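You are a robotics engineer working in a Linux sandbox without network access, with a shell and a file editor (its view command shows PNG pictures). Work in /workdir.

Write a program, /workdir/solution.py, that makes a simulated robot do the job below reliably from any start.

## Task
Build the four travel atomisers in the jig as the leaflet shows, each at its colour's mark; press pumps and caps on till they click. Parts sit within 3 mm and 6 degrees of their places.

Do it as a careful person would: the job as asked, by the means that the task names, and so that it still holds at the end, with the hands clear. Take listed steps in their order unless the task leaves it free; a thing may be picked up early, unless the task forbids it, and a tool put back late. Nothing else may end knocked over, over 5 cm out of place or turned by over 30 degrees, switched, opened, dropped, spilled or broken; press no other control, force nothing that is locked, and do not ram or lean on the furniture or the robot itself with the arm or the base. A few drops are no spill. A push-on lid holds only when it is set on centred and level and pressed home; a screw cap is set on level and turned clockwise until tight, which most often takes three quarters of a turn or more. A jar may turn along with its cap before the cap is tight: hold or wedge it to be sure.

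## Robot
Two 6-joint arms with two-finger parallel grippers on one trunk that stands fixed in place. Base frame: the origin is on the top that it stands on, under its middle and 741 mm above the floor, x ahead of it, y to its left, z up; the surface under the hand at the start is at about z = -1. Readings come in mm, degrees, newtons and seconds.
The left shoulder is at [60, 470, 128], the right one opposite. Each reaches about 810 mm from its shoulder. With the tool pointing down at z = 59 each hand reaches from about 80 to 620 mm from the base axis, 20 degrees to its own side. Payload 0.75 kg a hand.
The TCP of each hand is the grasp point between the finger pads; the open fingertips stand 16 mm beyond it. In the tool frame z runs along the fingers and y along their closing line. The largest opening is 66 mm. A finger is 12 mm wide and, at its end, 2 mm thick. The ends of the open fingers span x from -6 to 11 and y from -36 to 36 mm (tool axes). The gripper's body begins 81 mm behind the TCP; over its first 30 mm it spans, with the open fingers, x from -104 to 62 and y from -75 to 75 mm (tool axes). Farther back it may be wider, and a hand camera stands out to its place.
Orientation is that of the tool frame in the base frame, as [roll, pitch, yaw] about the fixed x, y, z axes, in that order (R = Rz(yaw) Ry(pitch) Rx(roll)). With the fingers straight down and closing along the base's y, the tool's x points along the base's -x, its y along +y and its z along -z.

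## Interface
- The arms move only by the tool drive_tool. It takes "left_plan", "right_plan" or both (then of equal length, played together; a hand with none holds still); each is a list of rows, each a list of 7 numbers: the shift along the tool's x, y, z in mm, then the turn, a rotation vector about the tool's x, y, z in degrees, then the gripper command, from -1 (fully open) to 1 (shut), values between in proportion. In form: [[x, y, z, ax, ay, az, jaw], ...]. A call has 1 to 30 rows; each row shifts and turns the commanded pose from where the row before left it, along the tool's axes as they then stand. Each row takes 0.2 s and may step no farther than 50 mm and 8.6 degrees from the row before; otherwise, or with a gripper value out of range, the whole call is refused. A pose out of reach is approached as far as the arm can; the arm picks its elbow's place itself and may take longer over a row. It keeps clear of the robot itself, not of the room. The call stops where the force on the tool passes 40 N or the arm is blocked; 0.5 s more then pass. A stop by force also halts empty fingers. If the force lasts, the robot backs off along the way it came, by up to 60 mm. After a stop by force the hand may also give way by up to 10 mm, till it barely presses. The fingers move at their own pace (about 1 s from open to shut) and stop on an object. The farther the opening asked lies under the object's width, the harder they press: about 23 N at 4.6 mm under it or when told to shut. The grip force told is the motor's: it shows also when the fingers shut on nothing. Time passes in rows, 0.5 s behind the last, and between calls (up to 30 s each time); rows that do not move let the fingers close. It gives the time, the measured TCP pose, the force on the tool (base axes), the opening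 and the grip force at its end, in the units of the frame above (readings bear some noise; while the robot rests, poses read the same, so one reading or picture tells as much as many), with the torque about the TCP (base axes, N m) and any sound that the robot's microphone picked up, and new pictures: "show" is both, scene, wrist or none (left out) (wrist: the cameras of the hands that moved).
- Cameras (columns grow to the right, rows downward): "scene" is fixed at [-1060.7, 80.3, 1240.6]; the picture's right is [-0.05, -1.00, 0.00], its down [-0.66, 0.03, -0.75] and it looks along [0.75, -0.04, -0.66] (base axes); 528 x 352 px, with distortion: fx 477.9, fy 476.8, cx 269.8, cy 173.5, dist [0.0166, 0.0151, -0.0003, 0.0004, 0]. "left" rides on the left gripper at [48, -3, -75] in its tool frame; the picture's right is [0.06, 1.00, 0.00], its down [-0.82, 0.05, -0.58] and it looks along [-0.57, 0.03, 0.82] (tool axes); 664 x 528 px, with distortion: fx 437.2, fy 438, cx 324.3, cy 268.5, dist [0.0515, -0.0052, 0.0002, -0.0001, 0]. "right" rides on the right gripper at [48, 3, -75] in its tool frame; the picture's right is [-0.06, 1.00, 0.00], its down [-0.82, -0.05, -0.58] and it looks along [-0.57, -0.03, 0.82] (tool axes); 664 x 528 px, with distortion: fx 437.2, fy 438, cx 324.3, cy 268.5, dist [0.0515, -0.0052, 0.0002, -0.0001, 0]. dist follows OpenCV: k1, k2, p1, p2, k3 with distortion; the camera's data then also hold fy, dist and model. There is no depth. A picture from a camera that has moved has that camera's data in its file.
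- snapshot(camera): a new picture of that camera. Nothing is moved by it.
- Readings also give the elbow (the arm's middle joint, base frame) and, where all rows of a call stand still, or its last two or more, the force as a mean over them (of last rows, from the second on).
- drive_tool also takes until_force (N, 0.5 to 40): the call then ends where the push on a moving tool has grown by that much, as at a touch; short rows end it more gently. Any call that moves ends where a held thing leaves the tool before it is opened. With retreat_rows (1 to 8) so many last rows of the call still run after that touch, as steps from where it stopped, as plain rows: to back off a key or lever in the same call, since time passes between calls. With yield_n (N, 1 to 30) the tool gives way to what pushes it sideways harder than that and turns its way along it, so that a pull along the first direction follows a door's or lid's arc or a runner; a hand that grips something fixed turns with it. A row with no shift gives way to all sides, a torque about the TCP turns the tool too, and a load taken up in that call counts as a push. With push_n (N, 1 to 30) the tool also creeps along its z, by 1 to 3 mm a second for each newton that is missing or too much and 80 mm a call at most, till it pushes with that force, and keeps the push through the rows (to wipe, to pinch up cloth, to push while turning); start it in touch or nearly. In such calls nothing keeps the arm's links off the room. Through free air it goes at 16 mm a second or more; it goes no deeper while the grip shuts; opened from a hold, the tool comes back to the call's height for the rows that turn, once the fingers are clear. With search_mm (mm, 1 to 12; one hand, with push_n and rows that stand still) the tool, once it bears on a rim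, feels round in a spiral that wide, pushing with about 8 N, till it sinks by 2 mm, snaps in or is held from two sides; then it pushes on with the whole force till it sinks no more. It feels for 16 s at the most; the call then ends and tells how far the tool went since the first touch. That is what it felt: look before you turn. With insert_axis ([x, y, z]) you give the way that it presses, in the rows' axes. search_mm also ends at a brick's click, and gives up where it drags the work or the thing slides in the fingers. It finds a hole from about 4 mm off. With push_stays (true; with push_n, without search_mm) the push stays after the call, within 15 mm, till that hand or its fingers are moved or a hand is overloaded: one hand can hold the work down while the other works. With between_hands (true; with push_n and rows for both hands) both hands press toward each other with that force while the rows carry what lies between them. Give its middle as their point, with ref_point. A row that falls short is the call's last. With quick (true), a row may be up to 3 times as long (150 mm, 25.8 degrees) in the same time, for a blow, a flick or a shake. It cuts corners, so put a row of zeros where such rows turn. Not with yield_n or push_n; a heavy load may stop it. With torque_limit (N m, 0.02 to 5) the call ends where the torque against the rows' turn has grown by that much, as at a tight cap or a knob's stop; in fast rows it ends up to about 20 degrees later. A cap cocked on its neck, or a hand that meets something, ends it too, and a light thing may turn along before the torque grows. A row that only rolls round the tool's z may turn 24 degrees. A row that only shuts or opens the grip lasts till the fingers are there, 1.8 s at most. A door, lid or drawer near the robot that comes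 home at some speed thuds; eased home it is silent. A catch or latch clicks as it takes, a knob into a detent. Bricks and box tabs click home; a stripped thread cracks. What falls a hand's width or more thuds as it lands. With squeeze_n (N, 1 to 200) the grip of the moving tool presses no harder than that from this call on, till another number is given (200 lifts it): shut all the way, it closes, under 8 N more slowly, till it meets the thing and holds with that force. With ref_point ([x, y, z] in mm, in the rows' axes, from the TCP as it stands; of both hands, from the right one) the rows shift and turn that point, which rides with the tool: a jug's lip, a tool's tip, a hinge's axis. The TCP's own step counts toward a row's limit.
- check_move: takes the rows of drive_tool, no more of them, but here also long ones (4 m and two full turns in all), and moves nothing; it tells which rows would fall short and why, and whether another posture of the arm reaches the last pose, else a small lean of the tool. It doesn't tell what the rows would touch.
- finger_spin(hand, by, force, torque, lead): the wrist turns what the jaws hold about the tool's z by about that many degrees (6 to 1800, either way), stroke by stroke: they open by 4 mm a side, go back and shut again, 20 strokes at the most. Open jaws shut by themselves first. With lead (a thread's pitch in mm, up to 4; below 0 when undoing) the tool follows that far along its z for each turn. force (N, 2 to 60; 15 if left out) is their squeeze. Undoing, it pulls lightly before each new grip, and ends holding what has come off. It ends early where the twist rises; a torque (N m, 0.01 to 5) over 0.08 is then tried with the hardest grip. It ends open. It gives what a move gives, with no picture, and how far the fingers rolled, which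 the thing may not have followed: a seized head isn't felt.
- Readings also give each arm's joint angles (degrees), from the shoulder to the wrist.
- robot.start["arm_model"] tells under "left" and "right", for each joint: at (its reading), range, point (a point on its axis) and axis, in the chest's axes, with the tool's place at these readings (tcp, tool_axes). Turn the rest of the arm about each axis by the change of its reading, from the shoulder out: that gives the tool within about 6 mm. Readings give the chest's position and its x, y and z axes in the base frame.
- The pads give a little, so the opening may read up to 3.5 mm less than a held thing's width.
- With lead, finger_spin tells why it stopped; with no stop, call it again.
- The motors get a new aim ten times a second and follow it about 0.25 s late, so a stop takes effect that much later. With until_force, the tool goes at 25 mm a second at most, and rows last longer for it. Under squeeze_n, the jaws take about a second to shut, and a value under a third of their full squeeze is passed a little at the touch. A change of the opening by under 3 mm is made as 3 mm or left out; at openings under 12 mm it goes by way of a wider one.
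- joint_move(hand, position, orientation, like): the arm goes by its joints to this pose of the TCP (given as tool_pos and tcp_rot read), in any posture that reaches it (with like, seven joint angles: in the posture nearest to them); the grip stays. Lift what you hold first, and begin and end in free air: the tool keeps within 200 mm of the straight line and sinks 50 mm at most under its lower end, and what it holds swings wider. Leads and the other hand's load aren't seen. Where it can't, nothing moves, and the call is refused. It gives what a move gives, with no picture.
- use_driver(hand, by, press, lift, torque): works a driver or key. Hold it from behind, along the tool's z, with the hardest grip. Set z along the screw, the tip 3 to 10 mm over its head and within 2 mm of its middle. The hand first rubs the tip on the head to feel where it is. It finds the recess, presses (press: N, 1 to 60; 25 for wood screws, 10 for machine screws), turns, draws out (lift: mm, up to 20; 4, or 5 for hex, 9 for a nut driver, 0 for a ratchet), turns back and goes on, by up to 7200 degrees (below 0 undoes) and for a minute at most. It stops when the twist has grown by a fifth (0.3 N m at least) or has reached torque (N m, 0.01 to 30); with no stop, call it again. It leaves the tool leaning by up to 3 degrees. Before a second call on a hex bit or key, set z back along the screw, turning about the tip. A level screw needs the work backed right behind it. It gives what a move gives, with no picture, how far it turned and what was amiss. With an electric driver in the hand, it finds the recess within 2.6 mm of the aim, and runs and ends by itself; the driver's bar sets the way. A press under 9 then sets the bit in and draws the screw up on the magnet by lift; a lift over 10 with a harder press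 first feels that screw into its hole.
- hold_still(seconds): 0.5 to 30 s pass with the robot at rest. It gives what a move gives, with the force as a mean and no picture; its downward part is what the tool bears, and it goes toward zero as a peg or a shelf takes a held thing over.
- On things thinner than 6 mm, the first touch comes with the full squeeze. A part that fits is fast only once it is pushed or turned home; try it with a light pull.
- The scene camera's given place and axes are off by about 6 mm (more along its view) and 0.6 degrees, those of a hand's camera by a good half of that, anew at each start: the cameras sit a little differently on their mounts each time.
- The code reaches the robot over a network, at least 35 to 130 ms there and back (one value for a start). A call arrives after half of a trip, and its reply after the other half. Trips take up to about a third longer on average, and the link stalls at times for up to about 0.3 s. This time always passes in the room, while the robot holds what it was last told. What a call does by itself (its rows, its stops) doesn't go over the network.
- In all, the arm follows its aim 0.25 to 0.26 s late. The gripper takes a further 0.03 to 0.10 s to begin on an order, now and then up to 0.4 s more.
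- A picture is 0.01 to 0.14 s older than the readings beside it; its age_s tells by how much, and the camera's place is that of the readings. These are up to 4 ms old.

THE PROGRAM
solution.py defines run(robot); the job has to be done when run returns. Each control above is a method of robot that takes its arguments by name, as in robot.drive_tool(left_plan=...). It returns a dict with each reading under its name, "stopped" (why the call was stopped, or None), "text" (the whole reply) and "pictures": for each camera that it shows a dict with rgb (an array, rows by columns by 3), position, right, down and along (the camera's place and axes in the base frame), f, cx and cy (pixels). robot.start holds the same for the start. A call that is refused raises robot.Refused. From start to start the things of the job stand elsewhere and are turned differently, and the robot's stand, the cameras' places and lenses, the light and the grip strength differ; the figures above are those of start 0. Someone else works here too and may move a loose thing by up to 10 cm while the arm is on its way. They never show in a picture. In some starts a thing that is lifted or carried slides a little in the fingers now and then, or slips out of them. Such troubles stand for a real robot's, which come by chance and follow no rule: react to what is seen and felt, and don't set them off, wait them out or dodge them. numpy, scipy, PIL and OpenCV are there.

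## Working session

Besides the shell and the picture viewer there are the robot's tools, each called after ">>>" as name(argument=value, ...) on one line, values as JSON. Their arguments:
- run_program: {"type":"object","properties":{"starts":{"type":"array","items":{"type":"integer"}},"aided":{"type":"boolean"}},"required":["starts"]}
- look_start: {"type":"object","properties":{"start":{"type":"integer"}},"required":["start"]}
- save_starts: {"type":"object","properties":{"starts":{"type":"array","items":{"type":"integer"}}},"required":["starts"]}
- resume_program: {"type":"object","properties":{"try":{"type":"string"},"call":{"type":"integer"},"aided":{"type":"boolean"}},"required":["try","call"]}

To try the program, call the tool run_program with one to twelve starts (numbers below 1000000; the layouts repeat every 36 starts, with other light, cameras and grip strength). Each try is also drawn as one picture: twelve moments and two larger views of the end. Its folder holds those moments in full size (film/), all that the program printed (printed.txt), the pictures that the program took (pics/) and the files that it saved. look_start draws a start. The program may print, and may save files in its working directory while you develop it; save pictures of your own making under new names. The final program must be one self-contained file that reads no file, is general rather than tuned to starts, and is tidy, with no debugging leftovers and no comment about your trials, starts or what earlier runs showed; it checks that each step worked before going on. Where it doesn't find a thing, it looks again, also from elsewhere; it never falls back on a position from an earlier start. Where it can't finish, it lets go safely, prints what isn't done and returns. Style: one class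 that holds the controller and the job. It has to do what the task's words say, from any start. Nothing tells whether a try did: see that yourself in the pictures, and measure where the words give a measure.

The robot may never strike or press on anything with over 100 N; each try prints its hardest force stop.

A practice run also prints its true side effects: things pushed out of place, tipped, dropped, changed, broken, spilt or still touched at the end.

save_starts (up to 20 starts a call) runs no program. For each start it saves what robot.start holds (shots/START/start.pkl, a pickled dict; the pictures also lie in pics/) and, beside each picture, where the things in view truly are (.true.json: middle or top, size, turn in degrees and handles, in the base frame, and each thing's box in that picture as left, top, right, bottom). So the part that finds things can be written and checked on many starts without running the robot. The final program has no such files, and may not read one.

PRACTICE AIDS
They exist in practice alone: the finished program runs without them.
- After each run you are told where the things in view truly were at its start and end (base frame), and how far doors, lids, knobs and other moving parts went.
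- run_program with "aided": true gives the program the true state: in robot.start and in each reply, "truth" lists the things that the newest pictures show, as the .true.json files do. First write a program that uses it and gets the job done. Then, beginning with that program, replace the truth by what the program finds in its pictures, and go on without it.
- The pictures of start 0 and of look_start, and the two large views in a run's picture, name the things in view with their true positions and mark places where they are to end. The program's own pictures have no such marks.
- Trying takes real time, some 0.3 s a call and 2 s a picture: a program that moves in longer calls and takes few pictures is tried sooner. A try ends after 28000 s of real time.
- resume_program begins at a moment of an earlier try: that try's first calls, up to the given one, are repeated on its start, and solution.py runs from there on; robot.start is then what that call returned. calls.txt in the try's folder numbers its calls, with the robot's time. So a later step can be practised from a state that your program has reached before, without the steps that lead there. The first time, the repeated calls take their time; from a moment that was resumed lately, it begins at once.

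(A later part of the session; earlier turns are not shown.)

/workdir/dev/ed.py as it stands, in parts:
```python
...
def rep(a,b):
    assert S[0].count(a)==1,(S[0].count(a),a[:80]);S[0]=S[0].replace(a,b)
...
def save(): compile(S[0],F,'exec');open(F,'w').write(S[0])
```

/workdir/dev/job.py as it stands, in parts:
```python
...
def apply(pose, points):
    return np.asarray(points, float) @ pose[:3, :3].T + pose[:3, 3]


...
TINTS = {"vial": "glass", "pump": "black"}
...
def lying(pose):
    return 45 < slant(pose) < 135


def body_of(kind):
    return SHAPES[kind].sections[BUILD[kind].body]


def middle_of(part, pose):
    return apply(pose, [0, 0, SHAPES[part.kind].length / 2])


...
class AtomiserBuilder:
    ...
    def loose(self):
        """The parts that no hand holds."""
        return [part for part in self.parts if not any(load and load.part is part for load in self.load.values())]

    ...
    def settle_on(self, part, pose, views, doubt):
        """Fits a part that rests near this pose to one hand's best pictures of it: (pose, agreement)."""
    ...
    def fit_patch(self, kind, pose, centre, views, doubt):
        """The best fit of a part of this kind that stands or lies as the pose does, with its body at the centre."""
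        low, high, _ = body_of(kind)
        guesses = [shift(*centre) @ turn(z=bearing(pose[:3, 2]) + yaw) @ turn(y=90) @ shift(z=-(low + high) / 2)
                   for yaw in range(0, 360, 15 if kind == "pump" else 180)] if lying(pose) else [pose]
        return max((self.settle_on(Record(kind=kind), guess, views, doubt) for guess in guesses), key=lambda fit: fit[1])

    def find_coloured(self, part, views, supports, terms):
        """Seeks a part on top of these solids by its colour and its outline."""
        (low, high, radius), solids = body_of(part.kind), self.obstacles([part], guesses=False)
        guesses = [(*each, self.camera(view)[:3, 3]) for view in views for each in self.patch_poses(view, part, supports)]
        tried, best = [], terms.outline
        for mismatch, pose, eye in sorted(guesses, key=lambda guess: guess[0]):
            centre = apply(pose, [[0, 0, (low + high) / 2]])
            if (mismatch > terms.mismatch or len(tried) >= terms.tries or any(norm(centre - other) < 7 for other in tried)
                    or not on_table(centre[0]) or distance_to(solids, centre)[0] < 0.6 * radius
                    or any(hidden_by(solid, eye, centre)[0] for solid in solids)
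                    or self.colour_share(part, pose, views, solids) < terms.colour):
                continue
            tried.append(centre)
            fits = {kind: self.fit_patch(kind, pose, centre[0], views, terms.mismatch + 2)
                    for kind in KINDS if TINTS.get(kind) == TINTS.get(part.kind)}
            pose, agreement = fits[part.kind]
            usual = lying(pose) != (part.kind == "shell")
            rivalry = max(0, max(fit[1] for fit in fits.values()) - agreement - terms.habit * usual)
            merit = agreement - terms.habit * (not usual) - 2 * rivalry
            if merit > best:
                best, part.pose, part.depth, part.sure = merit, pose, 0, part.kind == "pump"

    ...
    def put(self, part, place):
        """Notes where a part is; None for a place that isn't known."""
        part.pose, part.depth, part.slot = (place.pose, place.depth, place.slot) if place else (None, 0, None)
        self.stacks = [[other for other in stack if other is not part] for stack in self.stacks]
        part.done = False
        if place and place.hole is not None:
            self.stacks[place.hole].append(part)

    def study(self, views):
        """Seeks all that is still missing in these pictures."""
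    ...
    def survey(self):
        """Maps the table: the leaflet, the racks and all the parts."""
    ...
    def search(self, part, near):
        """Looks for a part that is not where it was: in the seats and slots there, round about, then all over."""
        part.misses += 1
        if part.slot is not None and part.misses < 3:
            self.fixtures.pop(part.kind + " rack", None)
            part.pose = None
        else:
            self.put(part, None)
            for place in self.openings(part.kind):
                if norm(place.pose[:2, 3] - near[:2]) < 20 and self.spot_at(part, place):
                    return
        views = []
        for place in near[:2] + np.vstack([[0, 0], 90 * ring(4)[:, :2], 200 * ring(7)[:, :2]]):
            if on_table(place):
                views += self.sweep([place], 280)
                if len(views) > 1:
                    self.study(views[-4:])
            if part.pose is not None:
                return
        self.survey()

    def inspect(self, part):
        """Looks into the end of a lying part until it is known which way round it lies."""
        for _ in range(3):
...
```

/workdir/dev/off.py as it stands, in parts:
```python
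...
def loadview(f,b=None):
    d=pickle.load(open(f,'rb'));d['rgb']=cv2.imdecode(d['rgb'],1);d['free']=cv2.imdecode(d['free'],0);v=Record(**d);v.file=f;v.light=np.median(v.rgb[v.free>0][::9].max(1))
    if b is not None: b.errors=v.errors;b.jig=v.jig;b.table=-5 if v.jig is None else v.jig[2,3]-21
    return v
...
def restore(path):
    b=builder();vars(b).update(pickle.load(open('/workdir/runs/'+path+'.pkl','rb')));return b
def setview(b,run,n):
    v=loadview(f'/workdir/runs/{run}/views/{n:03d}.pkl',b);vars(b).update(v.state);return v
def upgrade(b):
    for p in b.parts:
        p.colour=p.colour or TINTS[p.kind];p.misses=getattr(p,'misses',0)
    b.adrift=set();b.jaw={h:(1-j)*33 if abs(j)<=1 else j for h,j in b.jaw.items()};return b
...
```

```bash
cd /workdir; sed -n 1400,1900p dev/job.py
```

```text
        return holds

    def first_grips(self, part):
        """The holds on a part where it is. Where it lies close beside something, the fingers may take it by
        an end, or stand off its middle so that the near one rolls it clear as they close."""
        hosts = [other for stack in self.stacks for other in stack if norm((other.pose - part.pose)[:2, 3]) < 10]
        holds = self.grips(part, place_at(part.pose, part.depth, hosts))
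        (low, high, _), grip = body_of(part.kind), BUILD[part.kind].grip
        across = unit(np.cross(part.pose[:3, 2], [0, 0, 1]))
        for along in (0, high - 6 - grip, low + 7 - grip):
            if not lying(part.pose) or any(hold.room > 3 and hold.cost < (12 if along else 6) for hold in holds.values()):
                break
            for aside in (0, -4, 4, -8, 8, -11, 11):
                for key, hold in self.grips(part, place_at(shift(*aside * across) @ part.pose @ shift(z=along))).items():
                    hold.held = hold.held @ shift(z=-along)
                    hold.cost += (aside / 3.5) ** 2 + abs(along) / 4
                    if key not in holds or hold.cost < holds[key].cost:
                        holds[key] = hold
        return holds

    def seat(self, kind, hole):
        """The place of a part in a hole of the jig, before it is pressed home."""
        build, hosts = BUILD[kind], list(self.stacks[hole])
        pose = self.jig @ shift(0, HOLE_Y[hole], build.seat + build.proud - HOLE_DEPTH)
        if hosts:
            pose[:2, 3] += np.clip(0.35 * (hosts[-1].pose[:2, 3] - pose[:2, 3]), -0.6, 0.6)
        return place_at(pose, build.depth - build.proud, hosts, hole=hole)

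    def slot(self, kind, slot):
        """The place of a vial or pump in its rack."""
        rack = kind + " rack"
        return place_at(self.fixtures[rack] @ shift(slot, 0, RACK_FLOOR[kind]),
                        SHAPES[rack].length - RACK_FLOOR[kind], slot=slot)

    def openings(self, kind):
        """The seats in the jig and the slots in a rack that are free for a part of this kind."""
        taken = [part.slot for part in self.parts if part.kind == kind]
        return ([self.seat(kind, hole) for hole, stack in enumerate(self.stacks) if len(stack) == KINDS.index(kind)]
                + [self.slot(kind, slot) for slot in RACK_SLOTS if kind + " rack" in self.fixtures and slot not in taken])

    def stations(self, part, lie):
        """Places where the part may be put down, upright or also lying, to be taken anew."""
        cells = grid(np.arange(110, 440, 15), np.arange(-420, 421, 15), [self.table + 12])
        room = distance_to(self.obstacles([part]), cells)
        merit = np.minimum(room, 90) - 0.12 * norm(cells - self.jig[:3, 3], axis=1) + self.random.uniform(0, 8, len(cells))
        merit[(room < 16 + SHAPES[part.kind].length / 2) | (norm(cells[:, :2] * [1, 0.6], axis=1) < 170)] = -np.inf
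        places = self.openings(part.kind) if part.kind in RACK_FLOOR else []
        for _ in range(6):
            if merit.max() > -np.inf:
                x, y, _ = cells[merit.argmax()]
                merit[norm(cells[:, :2] - [x, y], axis=1) < 100] = -np.inf
                inward = bearing(shoulder("left" if y > 0 else "right")[:2] - [x, y])
                yaws = ([] if part.kind in RACK_FLOOR else [None]) + ([inward - 70, inward, inward + 70] if lie else [])
                places += [place_at(self.resting(part.kind, x, y, yaw)) for yaw in yaws]
        return places

    def plan(self, part, goal):
        """The first move, as the holds to take and to leave it, on the easiest way to bring a part to the goal."""
        first = self.first_grips(part)
        last = self.grips(part, goal, [lean for lean in LEANS if -20 < lean < 35 or part.kind in RACK_FLOOR])

        def link(here, there):
            return min(((here[key].cost + there[key].cost + 2.5, here[key], there[key]) for key in here if key in there),
                       key=lambda move: move[0], default=(np.inf, None, None))

        ways = [link(first, last)]
        if ways[0][0] > 5.5:
            stops = [self.grips(part, place) for place in self.stations(part, part.pose[2, 2] < 0.7)]
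            onward = [link(stop, last)[0] for stop in stops]
            for _ in range(2):
                onward = [min(rest, *(link(stop, other)[0] + then for other, then in zip(stops, onward)))
                          for stop, rest in zip(stops, onward)]
            ways += [(link(first, stop)[0] + rest, *link(first, stop)[1:]) for stop, rest in zip(stops, onward)]
        cost, take, leave = min(ways, key=lambda way: way[0])
        if cost == np.inf:
            raise Setback("no free hold brings the %s to its place" % part.kind)
        return take, leave

    # ------------------------------------------------------------ handling

    def holding(self, hand, kind):
        return -4.5 < self.opening(hand) - BUILD[kind].width < 2

    def tube_end(self, view, held):
        """The pixel at which the dip tube of a held pump ends; None where that doesn't show."""
        seen_from = inv(self.mount(view.hand)) @ held
        root, foot = self.project(view, apply(seen_from, [[0, 0, 34], [0, 0, 0]]))
        collar, along = self.project(view, apply(seen_from, 9 * ring(24) + [0, 0, 54])), unit(foot - root)
        steps = np.arange(160) + max(0, ((collar - root) @ along).max() + 5)
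        line = root + steps[:, None, None] * along + np.outer([-1.5, -0.5, 0.5, 1.5], [along[1], -along[0]])
        line = line[np.cumprod(sample(view.free, line).min(1) == 255) > 0]
        if len(line) < 20:
            return None
        strip = cv2.blur(sample(view.rgb.astype(np.float32), line), (2, 3))
        change = np.sqrt(((strip[4:] - strip[:-4]) ** 2).mean((1, 2)))
        first = np.argmax(change > 6.5)
        return line[first + change[first:first + 7].argmax() + 2].mean(0) if 0 < first < len(change) - 5 else None

    def follow_tube(self, view, held, agreement):
        """Corrects the swing of a held pump by the end of its dip tube."""
        end, collar = self.tube_end(view, held), shift(*apply(held, [0, 0, 60]))
        if end is None:
            return held
        guesses = np.array([collar @ turn(y=swing) @ inv(collar) @ held for swing in np.arange(-20, 20, 0.2)])
        ends = self.project(view, apply(inv(self.mount(view.hand)), (guesses @ [0, 0, -0.5, 1])[:, :3]))
        guess = guesses[norm(ends - end, axis=1).argmin()]
        sight = guess[:3, 3] - self.mount(view.hand)[:3, 3]
        pivot = shift(*guess[:3, 3]) @ turn(y=bearing(sight[[2, 0]]))
        fit = self.fit(SHAPES["pump"], guess, [view], pivot, [0, 1, 3, 1, 3, 1], held=True)
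        return fit[0] if fit[1] > agreement - 0.05 else held

    def fit_in_hand(self, view, load, screens):
        """The likeliest pose of a part in the fingers, where it may have swung or slid, and its agreement."""
        shape, pivot = SHAPES[load.part.kind], shift(*PINCH)

        def merit(fit):
            change = to_vector(inv(pivot) @ fit[0] @ inv(load.held) @ pivot)
            return fit[1] - min(0.1, 0.005 * norm(change[3:]) + 0.007 * norm(change[:3]))

        best = near = self.fit(shape, load.held, [view], pivot, [1.5, 2.5, 1.5, 1.5, 2, 1.5], screens, True)
        for swing, slide in sorted(grid(np.arange(-35, 36, 7), [0, -5, 5, -10]), key=norm):
            if merit(best) > BUILD[load.part.kind].clear and norm([swing, slide]) > 6:
                break
            guess = pivot @ turn(y=swing) @ inv(pivot) @ near[0] @ shift(z=slide)
            best = max(best, self.fit(shape, guess, [view], pivot, [3.5, 1, 3.5, 1, 4, 1], screens, True), key=merit)
        return max(best, self.fit(shape, best[0], [view], pivot, [1, 1, 2, 1, 2, 1], screens, True), key=lambda fit: fit[1])

    def look_in_hand(self, hand, hosts=()):
        """Measures how the part sits in the fingers; the hosts are the parts that it has entered."""
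        load, view = self.load[hand], self.look(hand)
        screens = [solid for host in hosts for solid in placed(SHAPES[host.kind].solids, inv(self.tool(hand)) @ host.pose)]
        held, agreement = self.fit_in_hand(view, load, screens)
        if agreement > BUILD[load.part.kind].match:
            load.held = self.follow_tube(view, held, agreement) if load.part.kind == "pump" and not hosts else held

    def pick(self, part, hold):
        """Takes the part; tells whether it was still there as planned."""
        hand, build = hold.hand, BUILD[part.kind]
        grasp = inv(part.pose) @ hold.tool
        self.jaw[hand] = build.width + SPREAD
        self.travel(hand, self.joints_for(hand, hold.tool @ shift(z=-55)))
        views = []
        for doubt, back, up in [(8, 22, 0), (3, 0, 4)]:
            views.append(self.look(hand))
            if not self.recognise(part, views, doubt):
                self.glide(hand, shift(z=20) @ hold.tool @ shift(z=-55), 20)
                self.search(part, middle_of(part, part.pose))
                return False
            if not self.know_ends(part, views):
                self.glide(hand, hold.tool @ shift(z=-55), 20)
                return False
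            self.glide(hand, shift(z=up) @ part.pose @ grasp @ shift(z=-back), 7)
        goal = apply(part.pose @ grasp, PINCH)
        self.align(hand, PINCH, goal, 1.0)
        self.sink(hand, PINCH, goal[2])
        self.set_jaws(hand, 0)
        if not self.holding(hand, part.kind):
            self.let_go(hand, build.width + SPREAD)
            part.misses += 1
            return False
        miss = to_vector(inv(self.tool(hand) @ shift(*PINCH)) @ part.pose @ grasp @ shift(*PINCH))
        held = shift(*PINCH) @ to_pose(miss * [1, 0, 1, 0, 1, 0]) @ shift(*-PINCH) @ hold.held
        lifted = shift(z=part.depth + 25) @ self.tool(hand)
        self.load[hand] = Record(part=part, held=held, lean=hold.lean)
        self.put(part, None)
        self.glide(hand, lifted, 7)
        self.look_in_hand(hand)
        self.heard = ""
        return True

    def let_go(self, hand, opening):
        self.load[hand] = None
        self.drive_joints(hand, [self.neutral(hand, self.joints(hand))])
        self.set_jaws(hand, opening)
        self.glide(hand, shift(z=3) @ self.tool(hand) @ shift(z=-50))

    def carry_to(self, hand, pose, step=7.0):
        self.glide(hand, pose @ inv(self.load[hand].held), step)

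    def carried(self, hand):
        return self.tool(hand) @ self.load[hand].held

    def set_down(self, hand, target):
        """Lowers the part until the table bears it."""
        self.carry_to(hand, shift(z=7) @ target)
        self.sink(hand, self.load[hand].held[:3, 3], target[2, 3], 16)
        return True

    def enter_leaning(self, hand, mouth):
        """Dips the shell's low edge into its hole and draws it against the wall till it sinks in."""
        foot, solids = self.load[hand].held[:3, 3], self.obstacles()
        starts = {side: mouth @ shift(1.5, 1.8 * side, 6) @ turn(x=10 * side) for side in (-1, 1)}

        def room(side):
            joints = self.joints_for(hand, starts[side] @ inv(self.load[hand].held))
            return min(15, self.clearance(hand, [joints], solids, 26)[0]) - 3 * self.strain(joints)

        side = max(starts, key=room)
        self.carry_to(hand, starts[side], 5)
        self.align(hand, foot, apply(mouth, [0, 1.8 * side, 0]), 0.8)
        self.sink(hand, foot, mouth[2, 3] + 2, 4)
        for pull in (2.2, 3.5):
            joints = self.joints(hand)
            step = self.joint_step(hand, foot, apply(mouth, [0, -pull * side, -3.5]))[0]
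            self.drive_joints(hand, [self.lead(hand, joints, joints + step)])
            if self.sink(hand, foot, mouth[2, 3] + 2, 9.5) < 3.5:
                return True
        return False

    def enter_straight(self, hand, mouth, height, deep, scatter, hosts=()):
        """Centres a point on the part's axis over the mouth and lowers it by so much; where it meets the rim,
        lifts it, sees whether it has moved in the fingers and tries beside that spot.

        The soft arm slides outward on what it touches, so the aim lies a little toward the shoulder.
        """
        aim = mouth[:3, 3] + 0.9 * unit((shoulder(hand) - mouth[:3, 3]) * [1, 1, 0])
        self.carry_to(hand, mouth @ shift(z=3.5 - height), 5)
        offsets = scatter * ring(4)[[0, 2, 1, 3]] @ turn(z=self.random.uniform(0, 360))[:3, :3]
        for offset in [np.zeros(3), np.zeros(3), *offsets]:
            point = apply(self.load[hand].held, [0, 0, height])
            self.rise(hand, point, mouth[2, 3] + 1.5)
            self.align(hand, point, aim + offset, 0.7)
            if self.sink(hand, point, mouth[2, 3], deep) < deep - 2.7:
                return True
            self.rise(hand, point, mouth[2, 3] + 2.5)
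            self.look_in_hand(hand, hosts)
            if slant(self.carried(hand)) > 5:
                break
        return False

    def insert(self, hand, place, target):
        """Lowers the part into or on to its seat; tells whether it has got there."""
        load, mouth = self.load[hand], target @ shift(z=place.depth)
        if load.part.kind == "cap":
            return (self.enter_straight(hand, target @ shift(z=23.5), 0, 7, 2.0)
                    and self.enter_straight(hand, target @ shift(z=5.5), 0, 6, 1.2))
        if load.part.kind == "shell":
            if not self.enter_leaning(hand, mouth):
                return False
            self.carry_to(hand, target @ shift(z=6), 2)
        else:
            if not self.enter_straight(hand, mouth, 0, 7, 2.2):
                return False
            inside = min(25, place.depth - 6)
            self.carry_to(hand, mouth @ shift(z=-inside), 5)
            self.look_in_hand(hand, place.hosts)
            if norm(apply(self.carried(hand), [0, 0, inside])[:2] - mouth[:2, 3]) > 5.5:
                return False
            if load.part.kind == "pump" and place.hosts:
                return self.enter_straight(hand, mouth, 54, 5.5, 1.2, place.hosts)
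            self.carry_to(hand, target @ shift(z=6), 5)
        return self.sink(hand, load.held[:3, 3], target[2, 3] + 2) < (6 if load.part.kind == "shell" else 12)

    def place(self, hand, places):
        """Puts the held part in the handiest of these places and makes sure that it is there."""
        load = self.load[hand]
        part = load.part
        for attempt in range(6):
            holds = [self.best_hold(part, place, hand, load.lean, load.held, self.surroundings(part, place))
                     for place in places]
            if not any(holds):
                raise Setback("the %s has turned in the fingers" % part.kind)
            hold = min(filter(None, holds), key=lambda hold: hold.cost + 6 * lying(hold.place.pose))
            place, target = hold.place, hold.tool @ hold.held
            hover = shift(z=place.depth + 22) @ target
            self.travel(hand, self.joints_for(hand, hover @ inv(load.held)))
            self.look_in_hand(hand)
            if slant(inv(hold.held) @ load.held) > 6:
                continue
            aim = shift(*self.random.normal(size=2) * 0.3 * attempt) @ target
            if self.insert(hand, place, aim) if place.depth else self.set_down(hand, target):
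                break
            self.glide(hand, shift(z=hover[2, 3] - self.carried(hand)[2, 3]) @ self.tool(hand), 7)
        else:
            raise Setback("the %s does not go in" % part.kind)
        if not place.depth:
            place = place_at(shift(*(self.carried(hand) - target)[:3, 3]) @ target)
        self.let_go(hand, BUILD[part.kind].width + SPREAD)
        self.put(part, place)
        if not self.recognise(part, [self.look(hand)], 2 if place.depth else 6):
            self.search(part, middle_of(part, part.pose))

    def press(self, part, hole):
        """Presses a pump or cap with the level fingertips until it clicks; tells whether it did."""
        build, tip = BUILD[part.kind], np.array([PAD_X, 0, FINGERTIP])
        top = apply(part.pose, [0, 0, SHAPES[part.kind].length])
        top[2] = self.jig[2, 3] - HOLE_DEPTH + build.seat + build.proud + SHAPES[part.kind].length
        solids, options, opening = self.obstacles(self.stacks[hole]), [], 0.75 * build.width - 4
        for hand in SIDE:
            for spin, lean in grid(np.arange(-90, 91, 30), [0, 5, 10, 20]):
                tool = shift(*top) @ turn(z=bearing(top - shoulder(hand)) + spin) @ turn(y=-lean) @ DOWN @ shift(*-tip)
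                joints = self.joints_for(hand, shift(z=10) @ tool)
                if within_limits(joints):
                    room = self.clearance(hand, [joints], solids, opening)[0]
                    cost = self.strain(joints) + lean - joints[2] / 60 + (max(0, 20 - room) / 5) ** 2
                    options.append((cost + 0.3 * (hand != self.active), hand, tool))
        _, hand, tool = min(options, key=lambda option: option[0])
        self.jaw[hand] = opening
        self.travel(hand, self.joints_for(hand, shift(z=25) @ tool))
        self.glide(hand, shift(z=5) @ tool, 6)
        self.align(hand, tip, top, 0.7)
        self.sink(hand, tip, top[2])
        joints, touch = self.joints(hand), apply(self.tool(hand), tip)
        give = -np.degrees(self.slopes(hand, joints, tip)[2]) / 1000 / STIFFNESS
        command = self.lead(hand, joints, joints + [0, 0.2, 0, 0, 0, 0])
        for force in (6, 11, 16, 20, 24, 27, 30, 33, 36, 39):
            if "snap" in self.heard or not self.drive_joints(hand, [command + force * give], rest=1):
                break
            now = apply(self.tool(hand), tip)
            if norm(now - top) > 9:
                break
            command += 0.8 * self.joint_step(hand, tip, np.append(touch[:2], now[2]))[0]
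        self.drive_joints(hand, [self.neutral(hand, joints)])
        self.glide(hand, shift(z=30) @ tool)
        return "snap" in self.heard

    # ------------------------------------------------------------- the job

    def move(self, part, goal):
        """Brings the part to the goal, or one step nearer to it."""
        if part.pose is None:
            self.search(part, self.jig[:3, 3])
        self.inspect(part)
        if part.pose is None:
            raise Setback("a %s is not found" % part.kind)
        take, leave = self.plan(part, goal)
        if self.pick(part, take):
            self.place(take.hand, [leave.place])

    def fill(self, kind, hole):
        """Brings a part of this kind to its seat in a hole and presses it home where that is needed."""
        def seated(part):
            return any(part is other for other in self.stacks[hole])

        def handiness(part):
            return not seated(part), np.inf if part.pose is None else abs(part.pose[1, 3]) + 30 * part.misses

        for _ in range(8):
            part = min((part for part in self.parts if part.kind == kind and not part.done
                        and part.colour == TINTS.get(kind, self.marks[hole])), key=handiness)
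            if not seated(part):
                self.move(part, self.seat(kind, hole))
            elif not BUILD[kind].proud or "snap" in self.heard or any(self.press(part, hole) for _ in range(3)):
                part.done = True
                part.pose[2, 3] = self.jig[2, 3] - HOLE_DEPTH + BUILD[kind].seat
                return
            else:
                self.put(part, place_at(part.pose, part.depth))
        raise Setback("a %s does not get to its seat" % kind)

    def prepare(self):
        for hand in SIDE:
            self.take_over(hand)
            self.park(hand)
        for hand in SIDE:
            self.learn_arm(hand)
        self.survey()

    def waiting(self, kind):
        """The holes whose next part is of this kind, the farthest from the supply first."""
        holes = [hole for hole, stack in enumerate(self.stacks) if sum(part.done for part in stack) == KINDS.index(kind)]
        supply = self.fixtures.get(kind + " rack", shift(*shoulder("left" if kind == "shell" else "right")))
        return sorted(holes, key=lambda hole: -norm(apply(self.jig, [0, HOLE_Y[hole], 0]) - supply[:3, 3]))

    def recover(self):
        """Empties the hands after a setback: puts down what they hold and finds what has slipped out."""
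        for hand, attempt in product(SIDE, range(5)):
            if self.load[hand]:
                part = self.load[hand].part
                try:
                    if self.holding(hand, part.kind) and attempt < 3:
                        part.misses += 1
                        self.place(hand, self.stations(part, True))
                    else:
                        self.search(part, self.abandon(hand))
                except Setback as setback:
                    print("Setback:", setback)

    def abandon(self, hand):
        """Opens the hand, after lowering what it still holds on to a free spot; gives the place."""
        part, pose = self.load[hand].part, self.carried(hand)
        bottom = apply(pose, np.vstack([SHAPES[part.kind].points, np.zeros(3)]))[:, 2].min()
        for place in self.stations(part, True) if self.holding(hand, part.kind) else ():
            move = shift(*(middle_of(part, place.pose) - middle_of(part, pose))[:2], self.table - bottom)
            down, above = (self.joints_for(hand, shift(z=up) @ move @ self.tool(hand)) for up in (0, 25))
            if (not place.depth and within_limits(down) and within_limits(above)
                    and self.clearance(hand, [down], self.surroundings(part, place))[0] > 0):
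                self.travel(hand, above)
                self.set_down(hand, move @ pose)
                break
        left_at = middle_of(part, self.carried(hand))
        self.let_go(hand, BUILD[part.kind].width + SPREAD)
        return left_at

    def build(self):
        for kind in KINDS:
            for _ in range(3):
                for hole in self.waiting(kind):
                    try:
                        self.fill(kind, hole)
                    except Setback as setback:
                        print("Setback:", setback)
                        self.recover()

    def review(self):
        """Looks at the top part of each stack; tells whether all of them are still in their seats."""
        intact = True
        for hole, stack in enumerate(list(self.stacks)):
            if stack and stack[-1].done:
                part, seat = stack[-1], place_at(stack[-1].pose, stack[-1].depth, hole=hole)
                if not self.recognise(part, self.side_views(middle_of(part, part.pose)), 3):
                    self.search(part, seat.pose[:3, 3])
                    if part.pose is None or norm((part.pose - seat.pose)[:3, 3]) < 4:
                        self.put(part, seat)
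                        part.done = True
                    intact &= part.done
        return intact

    def withdraw(self):
        """Lets go of what the hands still hold, low over the table, and brings them clear of the work."""
        for hand in sorted(SIDE, key=lambda hand: hand != self.active):
            try:
                if self.load[hand]:
                    self.abandon(hand)
                self.park(hand)
            except (Setback, self.robot.Refused) as setback:
                print("Setback:", setback)
                self.let_go(hand, self.opening(hand) + SPREAD)

    def report(self):
        for hole, stack in enumerate(self.stacks):
            lacking = KINDS[sum(part.done for part in stack):]
            name = self.marks[hole] if self.marks else "number %d" % (hole + 1)
            print("Atomiser %s: %s" % (name, "not done, it lacks: " + ", ".join(lacking) if lacking else "built"))

    def run(self):
        try:
            self.prepare()
            for _ in range(2):
                self.build()
                if self.review():
                    break
        except (Setback, self.robot.Refused) as setback:
            print("Setback:", setback)
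        self.withdraw()
        self.report()


def run(robot):
    AtomiserBuilder(robot).run()
```

```bash
cd /workdir; tail -25 runs/038_start0/log.txt | cut -c1-220; cat runs/038_start0/printed.txt | tail -20; cat dev/off.py; cat dev/spy.py
```

```text
143/205 SURVEY v40 cal 22 1.7 2.2 [235.4  66.7  19.7   0.    0.   -3.3] ['leaflet', 'pump rack', 'vial rack'] missing []
143/205 DUMP ready cpu 31
143/205 PLAN purple shell left 10 cost 0.0 0.0 room 41 15 to 3 [230.8 -14.2] 0 [ 81   6 118  -2  45  -1] [72 29 81 -5 59 16]
146/232   see v41 purple shell True 0.89 [ 0.3 -0.1  0.2] [121.7  99.6  27.9]/0 T[122, 101, 28]/0
148/234   see v42 purple shell True 0.84 [-0.1  0.  -0.1] [121.6  99.6  27.8]/0 T[122, 101, 28]/0
154/240      align n2 1.1 sink n3 -2.2 
157/244   hand v43 0.85 [  0.2   0.4 -15.5   0.   -0.1] 24.4 [122.7 100.3  37.6]/0 T[124, 102, 38]/1
158/244   !! ['stopped in row 4 (left hand): the held thing left the tool; the commanded pose is now the measured one']
159/247 SETBACK the shell has slipped out of the fingers
159/247 DUMP setback159 cpu 32
159/247 PRINT Setback: the shell has slipped out of the fingers
166/258 PRINT Atomiser pink: not done, it lacks: shell, vial, pump, cap
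166/258 PRINT Atomiser gold: not done, it lacks: shell, vial, pump, cap
166/258 PRINT Atomiser teal: not done, it lacks: shell, vial, pump, cap
166/258 PRINT Atomiser purple: not done, it lacks: shell, vial, pump, cap
166/258 END [0, 0, 0, 0]
# offline helpers
import os,sys,pickle,time,glob,json
from job import *
from v import mont
np.set_printoptions(linewidth=200,suppress=True,precision=2,sign=' ')
def loadlog(path):
    L=pickle.load(open(path,'rb'));b=AtomiserBuilder(Record(start=L[0]['r']));V=[]
    for l in L:
        if l['r'].get('pictures'):
            b.reading=l['r'];V.append(b.make_view(l['h'],l['r']['pictures'][l['h']]))
    return b,V
def dots(im,px,c=(255,0,0),k=1):
    for p in px.reshape(-1,2):
        if abs(p).max()<5000: cv2.circle(im,(int(round((p[0]+.5)*k*16-8)),int(round((p[1]+.5)*k*16-8))),14,c,-1,cv2.LINE_AA,4)
    return im
def masked(v):
    im=v.rgb.copy();cv2.drawContours(im,cv2.findContours(v.free,cv2.RETR_LIST,cv2.CHAIN_APPROX_NONE)[0],-1,(0,255,0));return im
START=pickle.load(open('/workdir/shots/0/start.pkl','rb'))
def loadview(f,b=None):
    d=pickle.load(open(f,'rb'));d['rgb']=cv2.imdecode(d['rgb'],1);d['free']=cv2.imdecode(d['free'],0);v=Record(**d);v.file=f;v.light=np.median(v.rgb[v.free>0][::9].max(1))
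    if b is not None: b.errors=v.errors;b.jig=v.jig;b.table=-5 if v.jig is None else v.jig[2,3]-21
    return v
def views(run): return sorted(glob.glob(f'/workdir/runs/{run}/views/*.pkl'))
def builder(): return AtomiserBuilder(Record(start=START))
def loadrun(r):
    b=builder();V=[loadview(f,b) for f in views(r)];b.views=V
    if os.path.exists(f'/workdir/runs/{r}/recal.pkl'): b.errors,b.jig=pickle.load(open(f'/workdir/runs/{r}/recal.pkl','rb'));b.table=b.jig[2,3]-21
    T={}
    for v in V:
        for t in v.truth or []: T[(t['name'],)+((round(t['centre'][1]/20),) if t['name'] in('glass vial','spray pump') else ())]=t
    return b,V,{k if len(k)>1 else k[0]:t for k,t in T.items()}
RUNS=['022_start%d'%k for k in(1,3,4,12,13,14,15,17,18,19)]
def wire(b,v,im,pose,pts,c=(255,0,0)):
    L=apply(inv(b.camera(v))@pose,pts);L=L[(L[:,2]>30)&(abs(L[:,:2]).max(1)<L[:,2])];return dots(im,b.project(v,L),c)
def restore(path):
    b=builder();vars(b).update(pickle.load(open('/workdir/runs/'+path+'.pkl','rb')));return b
def setview(b,run,n):
    v=loadview(f'/workdir/runs/{run}/views/{n:03d}.pkl',b);vars(b).update(v.state);return v
def upgrade(b):
    for p in b.parts:
        p.colour=p.colour or TINTS[p.kind];p.misses=getattr(p,'misses',0)
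    b.adrift=set();b.jaw={h:(1-j)*33 if abs(j)<=1 else j for h,j in b.jaw.items()};return b
def trace(r):
    f=open(f'/workdir/runs/{r}/trace.pkl','rb');T=[]
    while 1:
        try: T.append(pickle.load(f))
        except EOFError: return T
# logging subclass for development runs
from job import *
import job,pickle,os,time,traceback
np.set_printoptions(linewidth=200,suppress=True,precision=1)
class Spy:
    def __init__(s,robot,e): s.r=robot;s.e=e;s.start=robot.start;s.Refused=robot.Refused;s.n=0
    def __getattr__(s,name):
        def f(**k):
            r=getattr(s.r,name)(**k);s.n+=1
            odd=[l[:170] for l in r['text'].split('\n') if not l.startswith(('left_','right_','chest','time','stops so','head')) and 'joints allow' not in l]
            if odd: s.e.say('  !!',odd)
            return r
        return f
def nm(p): return ('' if p.kind in TINTS else getattr(p,'colour',''))+' '+p.kind
def tilt(P): return round(np.degrees(np.arccos(np.clip(P[2,2],-1,1))))
class Dev(AtomiserBuilder):
    def __init__(s,robot):
        super().__init__(Spy(robot,s));s.nv=0;os.makedirs('views',exist_ok=True);s.f=open('log.txt','w',buffering=1);s.ref=np.eye(4);s.ag=0
    def say(s,*a): print('%d/%.0f'%(s.robot.n,s.reading['time_s']),*a,file=s.f)
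    def look(s,h):
        v=super().look(h);s.nv+=1
        d=dict(vars(v));d['rgb']=cv2.imencode('.jpg',v.rgb,[1,97])[1];d['free']=cv2.imencode('.png',v.free)[1]
        d.update(tag=traceback.extract_stack()[-2].name,truth=s.reading.get('truth'),errors=s.errors,jig=s.jig,state={k:vars(s)[k] for k in('parts','fixtures','stacks','load','marks')})
        pickle.dump(d,open(f'views/{s.nv:03d}.pkl','wb'));return v
    def true(s,p,near):
        c=[t for t in s.reading.get('truth') or [] if t['name'].endswith(nm(p).strip())];c.sort(key=lambda t:norm(np.array(t['centre'])-near))
        return 'T%s/%s'%([int(x) for x in c[0]['centre']],c[0]['tilt']) if c else ''
    def mid(s,p,P):
        m=apply(P,[0,0,SHAPES[p.kind].length/2]);return '%s/%d %s'%(m,tilt(P),s.true(p,m))
    def dump(s,name):
        pickle.dump(dict({k:v for k,v in vars(s).items() if k not in('robot','reading','f')},ncall=s.robot.n),open(name+'.pkl','wb'));s.say('DUMP',name,'cpu %.0f'%time.process_time())
    def restore(s,path): vars(s).update(pickle.load(open(path,'rb')));s.robot.n=s.ncall
    def fit(s,*a,**k):
        r=super().fit(*a,**k);s.ag=max(s.ag,r[1]);return r
    def recognise(s,p,views,doubt):
        old=p.pose;s.ag=0;r=super().recognise(p,views,doubt);s.say('  see v%d'%s.nv,nm(p),bool(r),'%.2f'%s.ag,(p.pose-old)[:3,3],s.mid(p,p.pose));return r
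    def look_in_hand(s,h,*a):
        L=s.load[h];old=L.held;s.ag=0;r=super().look_in_hand(h,*a);s.say('  hand v%d %.2f'%(s.nv,s.ag),to_vector(inv(old)@L.held)[:5],s.opening(h),s.mid(L.part,s.carried(h)));return r
    def plan(s,p,goal):
        a,b=super().plan(p,goal);s.say('PLAN',nm(p),a.hand,a.lean,'cost %.1f %.1f room %.0f %.0f'%(a.cost,b.cost,a.room,b.room),'to',b.place.hole,b.place.pose[:2,3],tilt(b.place.pose),s.joints_for(a.hand,a.tool).astype(int),s.joints_for(a.hand,b.tool).astype(int));return a,b
    def where(s,h):
        L=s.load[h]
        return '%s F%s %s'%(to_vector(inv(s.ref)@s.carried(h))[:5],np.array(s.reading[h+'_wrist_force']).round(),s.true(L.part,s.tool(h)[:3,3])) if L else ''
    def insert(s,h,place,target):
        s.ref=target;r=super().insert(h,place,target);s.say('  INSERT',bool(r),s.where(h));return r
    def set_down(s,h,target): s.ref=target;return super().set_down(h,target)
    def align(s,h,point,goal,tol):
        n=s.robot.n;super().align(h,point,goal,tol);s.al='align n%d %.1f'%(s.robot.n-n,norm(s.joint_step(h,point,goal)[1][[0,3,4]]))
    def sink(s,h,*a):
        n=s.robot.n;r=super().sink(h,*a);s.say('    ',vars(s).pop('al',''),'sink n%d %.1f'%(s.robot.n-n,r),s.where(h));return r
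    tr=None
    def rise(s,h,p,z):
        if apply(s.tool(h),p)[2]<z-.7: s.say('     PECK')
        super().rise(h,p,z)
    def drive(s,h,*a,**k):
        q0,c0=s.joints(h),inverse(h,s.sent[h]);r=super().drive(h,*a,**k)
        with open('trace.pkl','ab') as f: pickle.dump((s.robot.n,h,[x.name for x in traceback.extract_stack()[-6:-1]],q0,c0,s.joints(h),inverse(h,s.sent[h]),s.drift[h].copy(),len(a[0])),f)
        if s.tr is not None and traceback.extract_stack()[-3].name=='press':
            s.say('     tip',apply(s.tool(h),[PAD_X,0,16])-s.tr[1],'z',s.tool(h)[:2,2]*57.3,'F',np.array(s.reading[h+'_wrist_force']).round(),s.true(s.tr[0],s.tr[1]))
        return r
    def press(s,p,hole):
        top=p.pose[:3,3].copy();top[2]=s.jig[2,3]-15+BUILD[p.kind].seat+2+SHAPES[p.kind].length;s.tr=p,top
        r=super().press(p,hole);s.tr=None;s.say('  PRESS',p.kind,s.active,r,s.opening(s.active),s.joints(s.active).astype(int),s.true(p,p.pose[:3,3]));return r
    def fill(s,kind,hole):
        try: super().fill(kind,hole);s.dump(f'{kind}{hole}')
        except Setback as e: s.tr=None;s.say('SETBACK',e);s.dump('setback%d'%s.robot.n);raise
    def search(s,p,near):
        s.say('SEARCH',nm(p),near);super().search(p,near);s.say('  found',p.pose is not None and s.mid(p,p.pose))
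    def survey(s):
        super().survey();m=np.array([norm(x.misfit) for x in s.jig_sightings]);s.say('SURVEY v%d'%s.nv,'cal %d %.1f %.1f'%(len(m),np.median(m),m.max()),to_vector(s.jig),list(s.fixtures),'missing',[nm(p) for p in s.parts if p.pose is None])
    def prepare(s):
        if s.resume: s.restore('/workdir/runs/'+s.resume+'.pkl');s.recover()
        else: super().prepare();s.dump('ready')
    def review(s):
        s.say('REVIEW');r=super().review();s.say('  review',r);return r
    def abandon(s,h):
        if s.holding(h,s.load[h].part.kind): s.say('CHECK abandon')
        return super().abandon(h)
def main(robot,resume=None,cls=Dev):
    s=cls(robot);s.resume=resume;job.print=lambda *a:s.say('PRINT',*a)
    try: s.run()
    except Exception: s.say('CRASH',traceback.format_exc()[-900:])
    s.say('END',[sum(p.done for p in st) for st in s.stacks])
```

```bash
cd /workdir/dev; cat > t36.py <<'E'
from off import *
for r in sys.argv[1:]:
  for allv in (1,0):
    b=upgrade(restore(r+'/ready'));nv=b.nv;V=[loadview(f'/workdir/runs/{r}/views/{i:03d}.pkl') for i in range(1 if allv else nv-17,nv+1)]
    P={id(p):p.pose for p in b.parts}
    for p in b.parts:
        if p.kind not in TINTS: p.pose=None
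    b.study(V)
    print(r,nv,allv,[(p.colour,p.kind,middle_of(p,P[id(p)]).round(),None if p.pose is None else middle_of(p,p.pose).round()) for p in b.parts if p.pose is None or norm(middle_of(p,p.pose)-middle_of(p,P[id(p)]))>7])
E
(python t36.py 030_start20 037_start20 031_start27 > /tmp/a.txt &  python t36.py 031_start28 031_start31 037_start13 > /tmp/b.txt; wait); cat /tmp/a.txt /tmp/b.txt
```

```text
030_start20 40 1 []
030_start20 40 0 [('pink', 'shell', array([ 355.,  521.,   26.]), array([ 366., -137.,    9.])), ('pink', 'cap', array([ 373., -136.,    9.]), array([ 362.,  528.,    9.]))]
037_start20 40 1 []
037_start20 40 0 [('pink', 'shell', array([ 354.,  522.,   25.]), array([ 367., -136.,    8.])), ('pink', 'cap', array([ 375., -135.,    9.]), array([ 362.,  529.,    9.]))]
031_start27 40 1 []
031_start27 40 0 [('pink', 'cap', array([ 211., -369.,    1.]), None)]
031_start28 40 1 []
031_start28 40 0 [('teal', 'shell', array([ 352.,  176.,   24.]), None)]
031_start31 40 1 []
031_start31 40 0 [('teal', 'shell', array([ 288.,  280.,   27.]), array([ 201.,   28.,   10.])), ('teal', 'cap', array([ 201.,   30.,    9.]), None)]
037_start13 41 1 []
037_start13 41 0 [('pink', 'cap', array([ 328., -369.,    6.]), None)]
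```

```bash
cd /workdir/dev; grep -h '!!' ../runs/0[23]*/log.txt | sed 's/^[0-9/]* *//; s/[0-9.]\+/N/g' | cut -c1-150 | sort | uniq -c | sort -rn | head -30
cat > t37.py <<'E'
# would the close-up before a pick tell a shell from a cap?
from off import *
import re
for r in [f.split('/')[-2] for f in sorted(glob.glob('/workdir/runs/03[17]_*/ready.pkl'))][int(sys.argv[1])::2]:
    b=upgrade(restore(r+'/ready'));out=[]
    for l in open(f'/workdir/runs/{r}/log.txt'):
        m=re.search(r'see v(\d+) (\w+) (cap|shell) True',l)
        if not m: continue
        v=loadview(f'/workdir/runs/{r}/views/{int(m[1]):03d}.pkl')
        if v.tag!='pick' or loadview(f'/workdir/runs/{r}/views/{int(m[1])-1:03d}.pkl').tag=='pick': continue
        v=setview(b,r,int(m[1]));upgrade(b)
        p=[p for p in b.parts if p.kind==m[3] and p.colour==m[2]][0]
        if p.kind=='shell' and not lying(p.pose) and np.random.rand()<.7: continue
        pose,own=b.settle_on(p,p.pose,[v],8);lo,hi,_=body_of(p.kind);c=apply(pose,[0,0,(lo+hi)/2]);p.pose=None
        o=b.fit_patch('cap' if p.kind=='shell' else 'shell',pose,c,[v],8)[1]
        out.append('%s%s%.0f/%.0f'%(p.kind[0],'L' if lying(pose) else 'U',100*own,100*o))
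    print(r,*out,flush=True)
E
(python t37.py 0 > /tmp/a.txt &  python t37.py 1 > /tmp/b.txt; wait); cat /tmp/a.txt /tmp/b.txt
```

```text
    921 !! ['head pan, tilt: [N, N]']
    480 !! ['heard: snap']
     39 !! ['right hand out of reach, approached as far as the arm can: row N (row N: joint N at its end (N is at the shoulder); short by N mm and N degrees)'
     15 !! ['stopped in row N (right hand): the force on the tool passed its limit at N N (the readings are from after the stop); the commanded pose is now th
     14 !! ['heard: thud']
     13 !! ["left hand out of reach, approached as far as the arm can: row N (row N: the arm would meet the robot's body; short by N mm and N degrees)"]
      8 !! ['head pan, tilt: [N, N]', 'heard: snap']
      6 !! ["right hand out of reach, approached as far as the arm can: row N (row N: the arm would meet the robot's body; short by N mm and N degrees)"]
      4 !! ['stopped in row N (left hand): the held thing left the tool; the commanded pose is now the measured one']
      4 !! N N drive_tool ["right joints allow a turn about the tool's z of: [N, -N]"]
      4 !! N N drive_tool ["left joints allow a turn about the tool's z of: [N, -N]"]
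      3 !! ['stopped in row N (left hand): the force on the tool passed its limit at N N (the readings are from after the stop); the commanded pose is now the
      2 !! ['heard: thud, thud']
      2 !! N N drive_tool ["right hand out of reach, approached as far as the arm can: row N (row N: the arm would meet the robot's body; short by N mm and N 
      1 !! ['heard: thud', 'stopped in row N (right hand): the held thing left the tool; the commanded pose is now the measured one']
      1 !! ['heard: snap', 'stopped in row N (right hand): the force on the tool passed its limit at N N (the readings are from after the stop); the commanded
      1 !! N N drive_tool ['right hand out of reach, approached as far as the arm can: row N (row N: joint N at its end (N is at the shoulder); short by N mm 
031_start26 sU88/51 cL87/49 cL84/62 cU82/31 cL93/74 cU84/31 cL83/57 cU81/26 cL89/62 cU75/32
031_start28 sU76/41 cL91/44 cL85/73 cU74/33 cL88/78 cU82/29 cL89/62 cU66/22 cL87/49 cL72/76 cU84/29
031_start30 cL83/61 cU84/38 cL79/70 cU88/33 cL90/74 cU82/27 cL82/49 cL76/63 cU84/29
031_start32 sU90/62 cL91/69 cU90/33 cL95/65 cU90/33 cL78/59 cL72/60 cL85/63 cU85/44 cL93/60 cU83/32
031_start34 sU93/58 cL94/53 cL95/62 cU88/36 cL85/69 cL88/70 cU85/35 cL83/68 cL86/60 cL86/74 cU79/27 cL90/50 cL93/83 cU83/31
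031_start50 sU93/57 cL94/53 cL89/63 cU87/31 cL94/56 cL96/65 cU84/31 cL90/51 cL90/62 cU89/27 cL92/67 cU75/23
037_start105 sU85/54 cL92/52 cL92/67 cU86/28 cL93/62 cU90/32 cL83/64 cU80/30 cL70/60 cL91/71 cU80/23
037_start12 sU88/45 cL88/65 cL97/51 cU84/32 cL88/58 cU82/32 cL94/63 cU78/38 cL93/51 cU85/31
037_start14 sU95/56 cL84/49 cL82/73 cU78/28 cL86/55 cL90/69 cU84/32 cL90/51 cL90/63 cU78/30 cL90/62 cU80/25 cU81/29
037_start16 sU83/54 sU74/61 sU87/52 sU57/58 cL87/65 cL94/58 cU90/35 cL94/52 cL91/62 cU88/33 cL91/57 cU87/37
037_start18 cL76/61 cL77/70 cU85/31 cL87/56 cU88/32 cL70/58 cL98/70 cU80/28
037_start20 sU81/53 cL71/96 cL89/90 cL74/72 cL85/74 cU86/33 cL91/55 cL90/73 cU84/29 cL94/58 cL86/72 cU78/26 cL78/61 cU84/44
031_start27 sU94/57 sU85/56 cL90/56 cU84/31 cL94/72 cU77/31 cL92/60 cU86/31 cL92/69 cU85/35
031_start29 sU80/43 sU75/50 cL89/61 cL69/70 cL91/71 cU81/28 cL84/59 cU76/29 cL64/55 cL85/58 cU77/24 cL73/72 cU84/29
031_start31 cL85/66 cL85/61 cU80/29 cL78/57 cU86/31 cL82/50 cL86/60 cU83/38 cL91/59 cU84/26
031_start33 sU88/44 cL90/53 cL89/69 cU79/28 cL90/58 cU81/24 cL84/78 cU64/24 cL83/55 cU82/34
031_start35 sU76/52 sU87/55 cL89/57 cL83/65 cU85/29 cL94/76 cU84/30 cL82/60 cU80/27 cL68/60 cU82/37
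031_start56 sU81/49 sU85/57 sU95/59 cL80/77 cL91/64 cL86/62 cU81/30 cL88/50 cL86/64 cU80/32 cL87/53 cL82/56 cU75/30 cL72/52 cL90/68 cU84/29
037_start108 sU86/56 cL91/51 cL86/70 cU81/37 cL83/77 cU79/29 cL87/53 cL88/66 cU80/28 cL87/60 cL88/70 cU83/25
037_start13 sU91/53 cL91/76 cU89/31 cL87/56 cL92/77 cU77/28 cL89/67 cU73/32 cL87/79 cU77/26 cU77/33
037_start15 sU88/50 sU87/51 cL80/65 cL86/61 cU89/39 cL91/66 cL94/62 cU91/30 cL76/49 cL90/60 cU83/25 cL77/75 cU88/39
037_start17 sU78/56 sU75/53 sU88/50 sL79/57 cL90/53 cL94/63 cL95/55 cU83/36 cL87/51 cL82/64 cU77/32 cL85/58 cU82/34 cL93/69 cU86/29
037_start19 sU82/45 cL91/65 cL92/93 cL84/70 cU92/35 cL93/65 cU90/30 cL87/50 cL93/67 cU88/34 cL89/55 cL94/70 cU91/31
037_start21 sU92/50 cL85/48 cL80/74 cU84/32 cL91/55 cL82/67 cU82/30 cL94/67 cU79/28 cL86/69 cL83/70 cU80/32
```

```bash
cd /workdir/dev; cp job.py job_038.py; cat ed.py; python - <<'E'
from ed import *
rep('''        tried, best = [], terms.outline
''','''        tried, best = [], terms.outline
        odds = terms.habit * (1 if all(twin.pose is not None for twin in self.twins(part)) else 3.5)
''')
rep('''merit = agreement - terms.habit * (not usual) - 2 * rivalry''','''merit = agreement - odds * (not usual) - 2 * rivalry''')
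rep('''    def find_coloured(self''','''    def twins(self, part):
        """The loose parts of another kind that may be mistaken for this one."""
        return [other for other in self.loose()
                if other.colour == part.colour and other.kind != part.kind and not other.depth]

    def find_coloured(self''')
rep('''            if part.pose is not None:
                return
        self.survey()
''','''            if part.pose is not None:
                return
        for twin in self.twins(part):
            self.put(twin, None)
        self.survey()
''')
save()
E
(python t36.py 030_start20 037_start20 031_start27 > /tmp/a.txt &  python t36.py 031_start28 031_start31 037_start13 > /tmp/b.txt; wait); cat /tmp/a.txt /tmp/b.txt
```

```text
# tiny editing helpers
F='/workdir/dev/job.py'
S=[open(F).read()]
def rep(a,b):
    assert S[0].count(a)==1,(S[0].count(a),a[:80]);S[0]=S[0].replace(a,b)
def between(a,z,b):
    assert S[0].count(a)==1,(S[0].count(a),a);i=S[0].index(a);j=S[0].index(z,i+1) if z else len(S[0]);S[0]=S[0][:i]+b+S[0][j:]
def save(): compile(S[0],F,'exec');open(F,'w').write(S[0])
030_start20 40 1 []
030_start20 40 0 []
037_start20 40 1 []
037_start20 40 0 []
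031_start27 40 1 []
031_start27 40 0 [('pink', 'cap', array([ 211., -369.,    1.]), None)]
031_start28 40 1 []
031_start28 40 0 [('teal', 'shell', array([ 352.,  176.,   24.]), None)]
031_start31 40 1 []
031_start31 40 0 []
037_start13 41 1 []
037_start13 41 0 [('pink', 'cap', array([ 328., -369.,    6.]), None)]
```

```bash
cd /workdir/dev; awk 'length>120 {print FILENAME":"FNR": "length": "$0}' job.py; python - <<'E'
import ast,re,collections
src=open('job.py').read();t=ast.parse(src)
words=collections.Counter(re.findall(r'\w+',src))
for n in ast.walk(t):
    if isinstance(n,ast.FunctionDef):
        if words[n.name]<2: print('unused fn',n.name)
        loads={x.id for x in ast.walk(n) if isinstance(x,ast.Name) and isinstance(x.ctx,ast.Load)}
        st={x.id for x in ast.walk(n) if isinstance(x,ast.Name) and isinstance(x.ctx,ast.Store)}|{a.arg for a in n.args.args}
        u=st-loads-{'_'}
        if u: print(n.name,u)
        if n.end_lineno-n.lineno>38: print('long',n.name,n.end_lineno-n.lineno)
for n in t.body:
    if isinstance(n,ast.Assign):
        for x in ast.walk(n.targets[0]):
            if isinstance(x,ast.Name) and words[x.id]<2: print('unused const',x.id)
    if isinstance(n,(ast.Import,ast.ImportFrom)):
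        for a in n.names:
            if words[a.asname or a.name]<2: print('unused import',a.name)
print([n.name for n in ast.walk(t) if isinstance(n,ast.ClassDef)])
E
grep -n -i -E 'open\(|pickle|truth|debug|trial|start [0-9]|todo|print\(' job.py
```

```text
job.py:644: 122:                 share, radius, height, first, last = self.random.uniform([0, 170, 190, -40, -40], [1, 400, 330, 120, 120])
job.py:911: 126:         shares = np.array([(sample(self.colour_mask(view, colour, 0.13), pixels) * (sample(view.free, pixels) == 255)).mean(1)
job.py:949: 125:                                          slope=None, seen=start @ to_pose(change), weight=np.linalg.cholesky(inv(spread)).T))
job.py:1204: 121:         return max((self.settle_on(Record(kind=kind), guess, views, doubt) for guess in guesses), key=lambda fit: fit[1])
job.py:1214: 122:         guesses = [(*each, self.camera(view)[:3, 3]) for view in views for each in self.patch_poses(view, part, supports)]
job.py:1219: 122:             if (mismatch > terms.mismatch or len(tried) >= terms.tries or any(norm(centre - other) < 7 for other in tried)
job.py:1238: 129:         sign, length = (self.banding, body_of("vial")[1]) if part.kind == "vial" else (self.hollowness, SHAPES[part.kind].length)
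job.py:1283: 129:         half = np.array([(110, 60), (50, 190), (100, 320), (260, 480), (440, 480), (300, 280), (480, 250), (470, 70), (280, 70)])
job.py:1286: 121:                 self.views += self.sweep(half * [1, -SIDE[hand]] + self.random.uniform(-spread, spread, half.shape), 360)
job.py:1310: 121:         guesses += [place.pose @ shift(z=place.depth - 6) @ turn(*tilt * axis) for tilt in (13, 27) for axis in ring(10)]
job.py:1370: 127:         return (max(0, 68 - joints[2]) / 14) ** 2 + (joints[3] / 70) ** 2 + (joints[5] / 250) ** 2 + max(0, 1 - room.min() / 6)
job.py:1418: 122:             if not lying(part.pose) or any(hold.room > 3 and hold.cost < (12 if along else 6) for hold in holds.values()):
job.py:1421: 121:                 for key, hold in self.grips(part, place_at(shift(*aside * across) @ part.pose @ shift(z=along))).items():
job.py:1446: 122:                 + [self.slot(kind, slot) for slot in RACK_SLOTS if kind + " rack" in self.fixtures and slot not in taken])
job.py:1452: 123:         merit = np.minimum(room, 90) - 0.12 * norm(cells - self.jig[:3, 3], axis=1) + self.random.uniform(0, 8, len(cells))
job.py:1470: 121:             return min(((here[key].cost + there[key].cost + 2.5, here[key], there[key]) for key in here if key in there),
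job.py:1533: 124:         return max(best, self.fit(shape, best[0], [view], pivot, [1, 1, 2, 1, 2, 1], screens, True), key=lambda fit: fit[1])
job.py:1538: 123:         screens = [solid for host in hosts for solid in placed(SHAPES[host.kind].solids, inv(self.tool(hand)) @ host.pose)]
job.py:1768: 121:         holes = [hole for hole, stack in enumerate(self.stacks) if sum(part.done for part in stack) == KINDS.index(kind)]
unused fn __init__
long route 39
long fit 43
strain {'self'}
['AtomiserBuilder']
1784:                    print("Setback:", setback)
1809:                        print("Setback:", setback)
1834:                print("Setback:", setback)
1841:            print("Atomiser %s: %s" % (name, "not done, it lacks: " + ", ".join(lacking) if lacking else "built"))
1851:            print("Setback:", setback)
```

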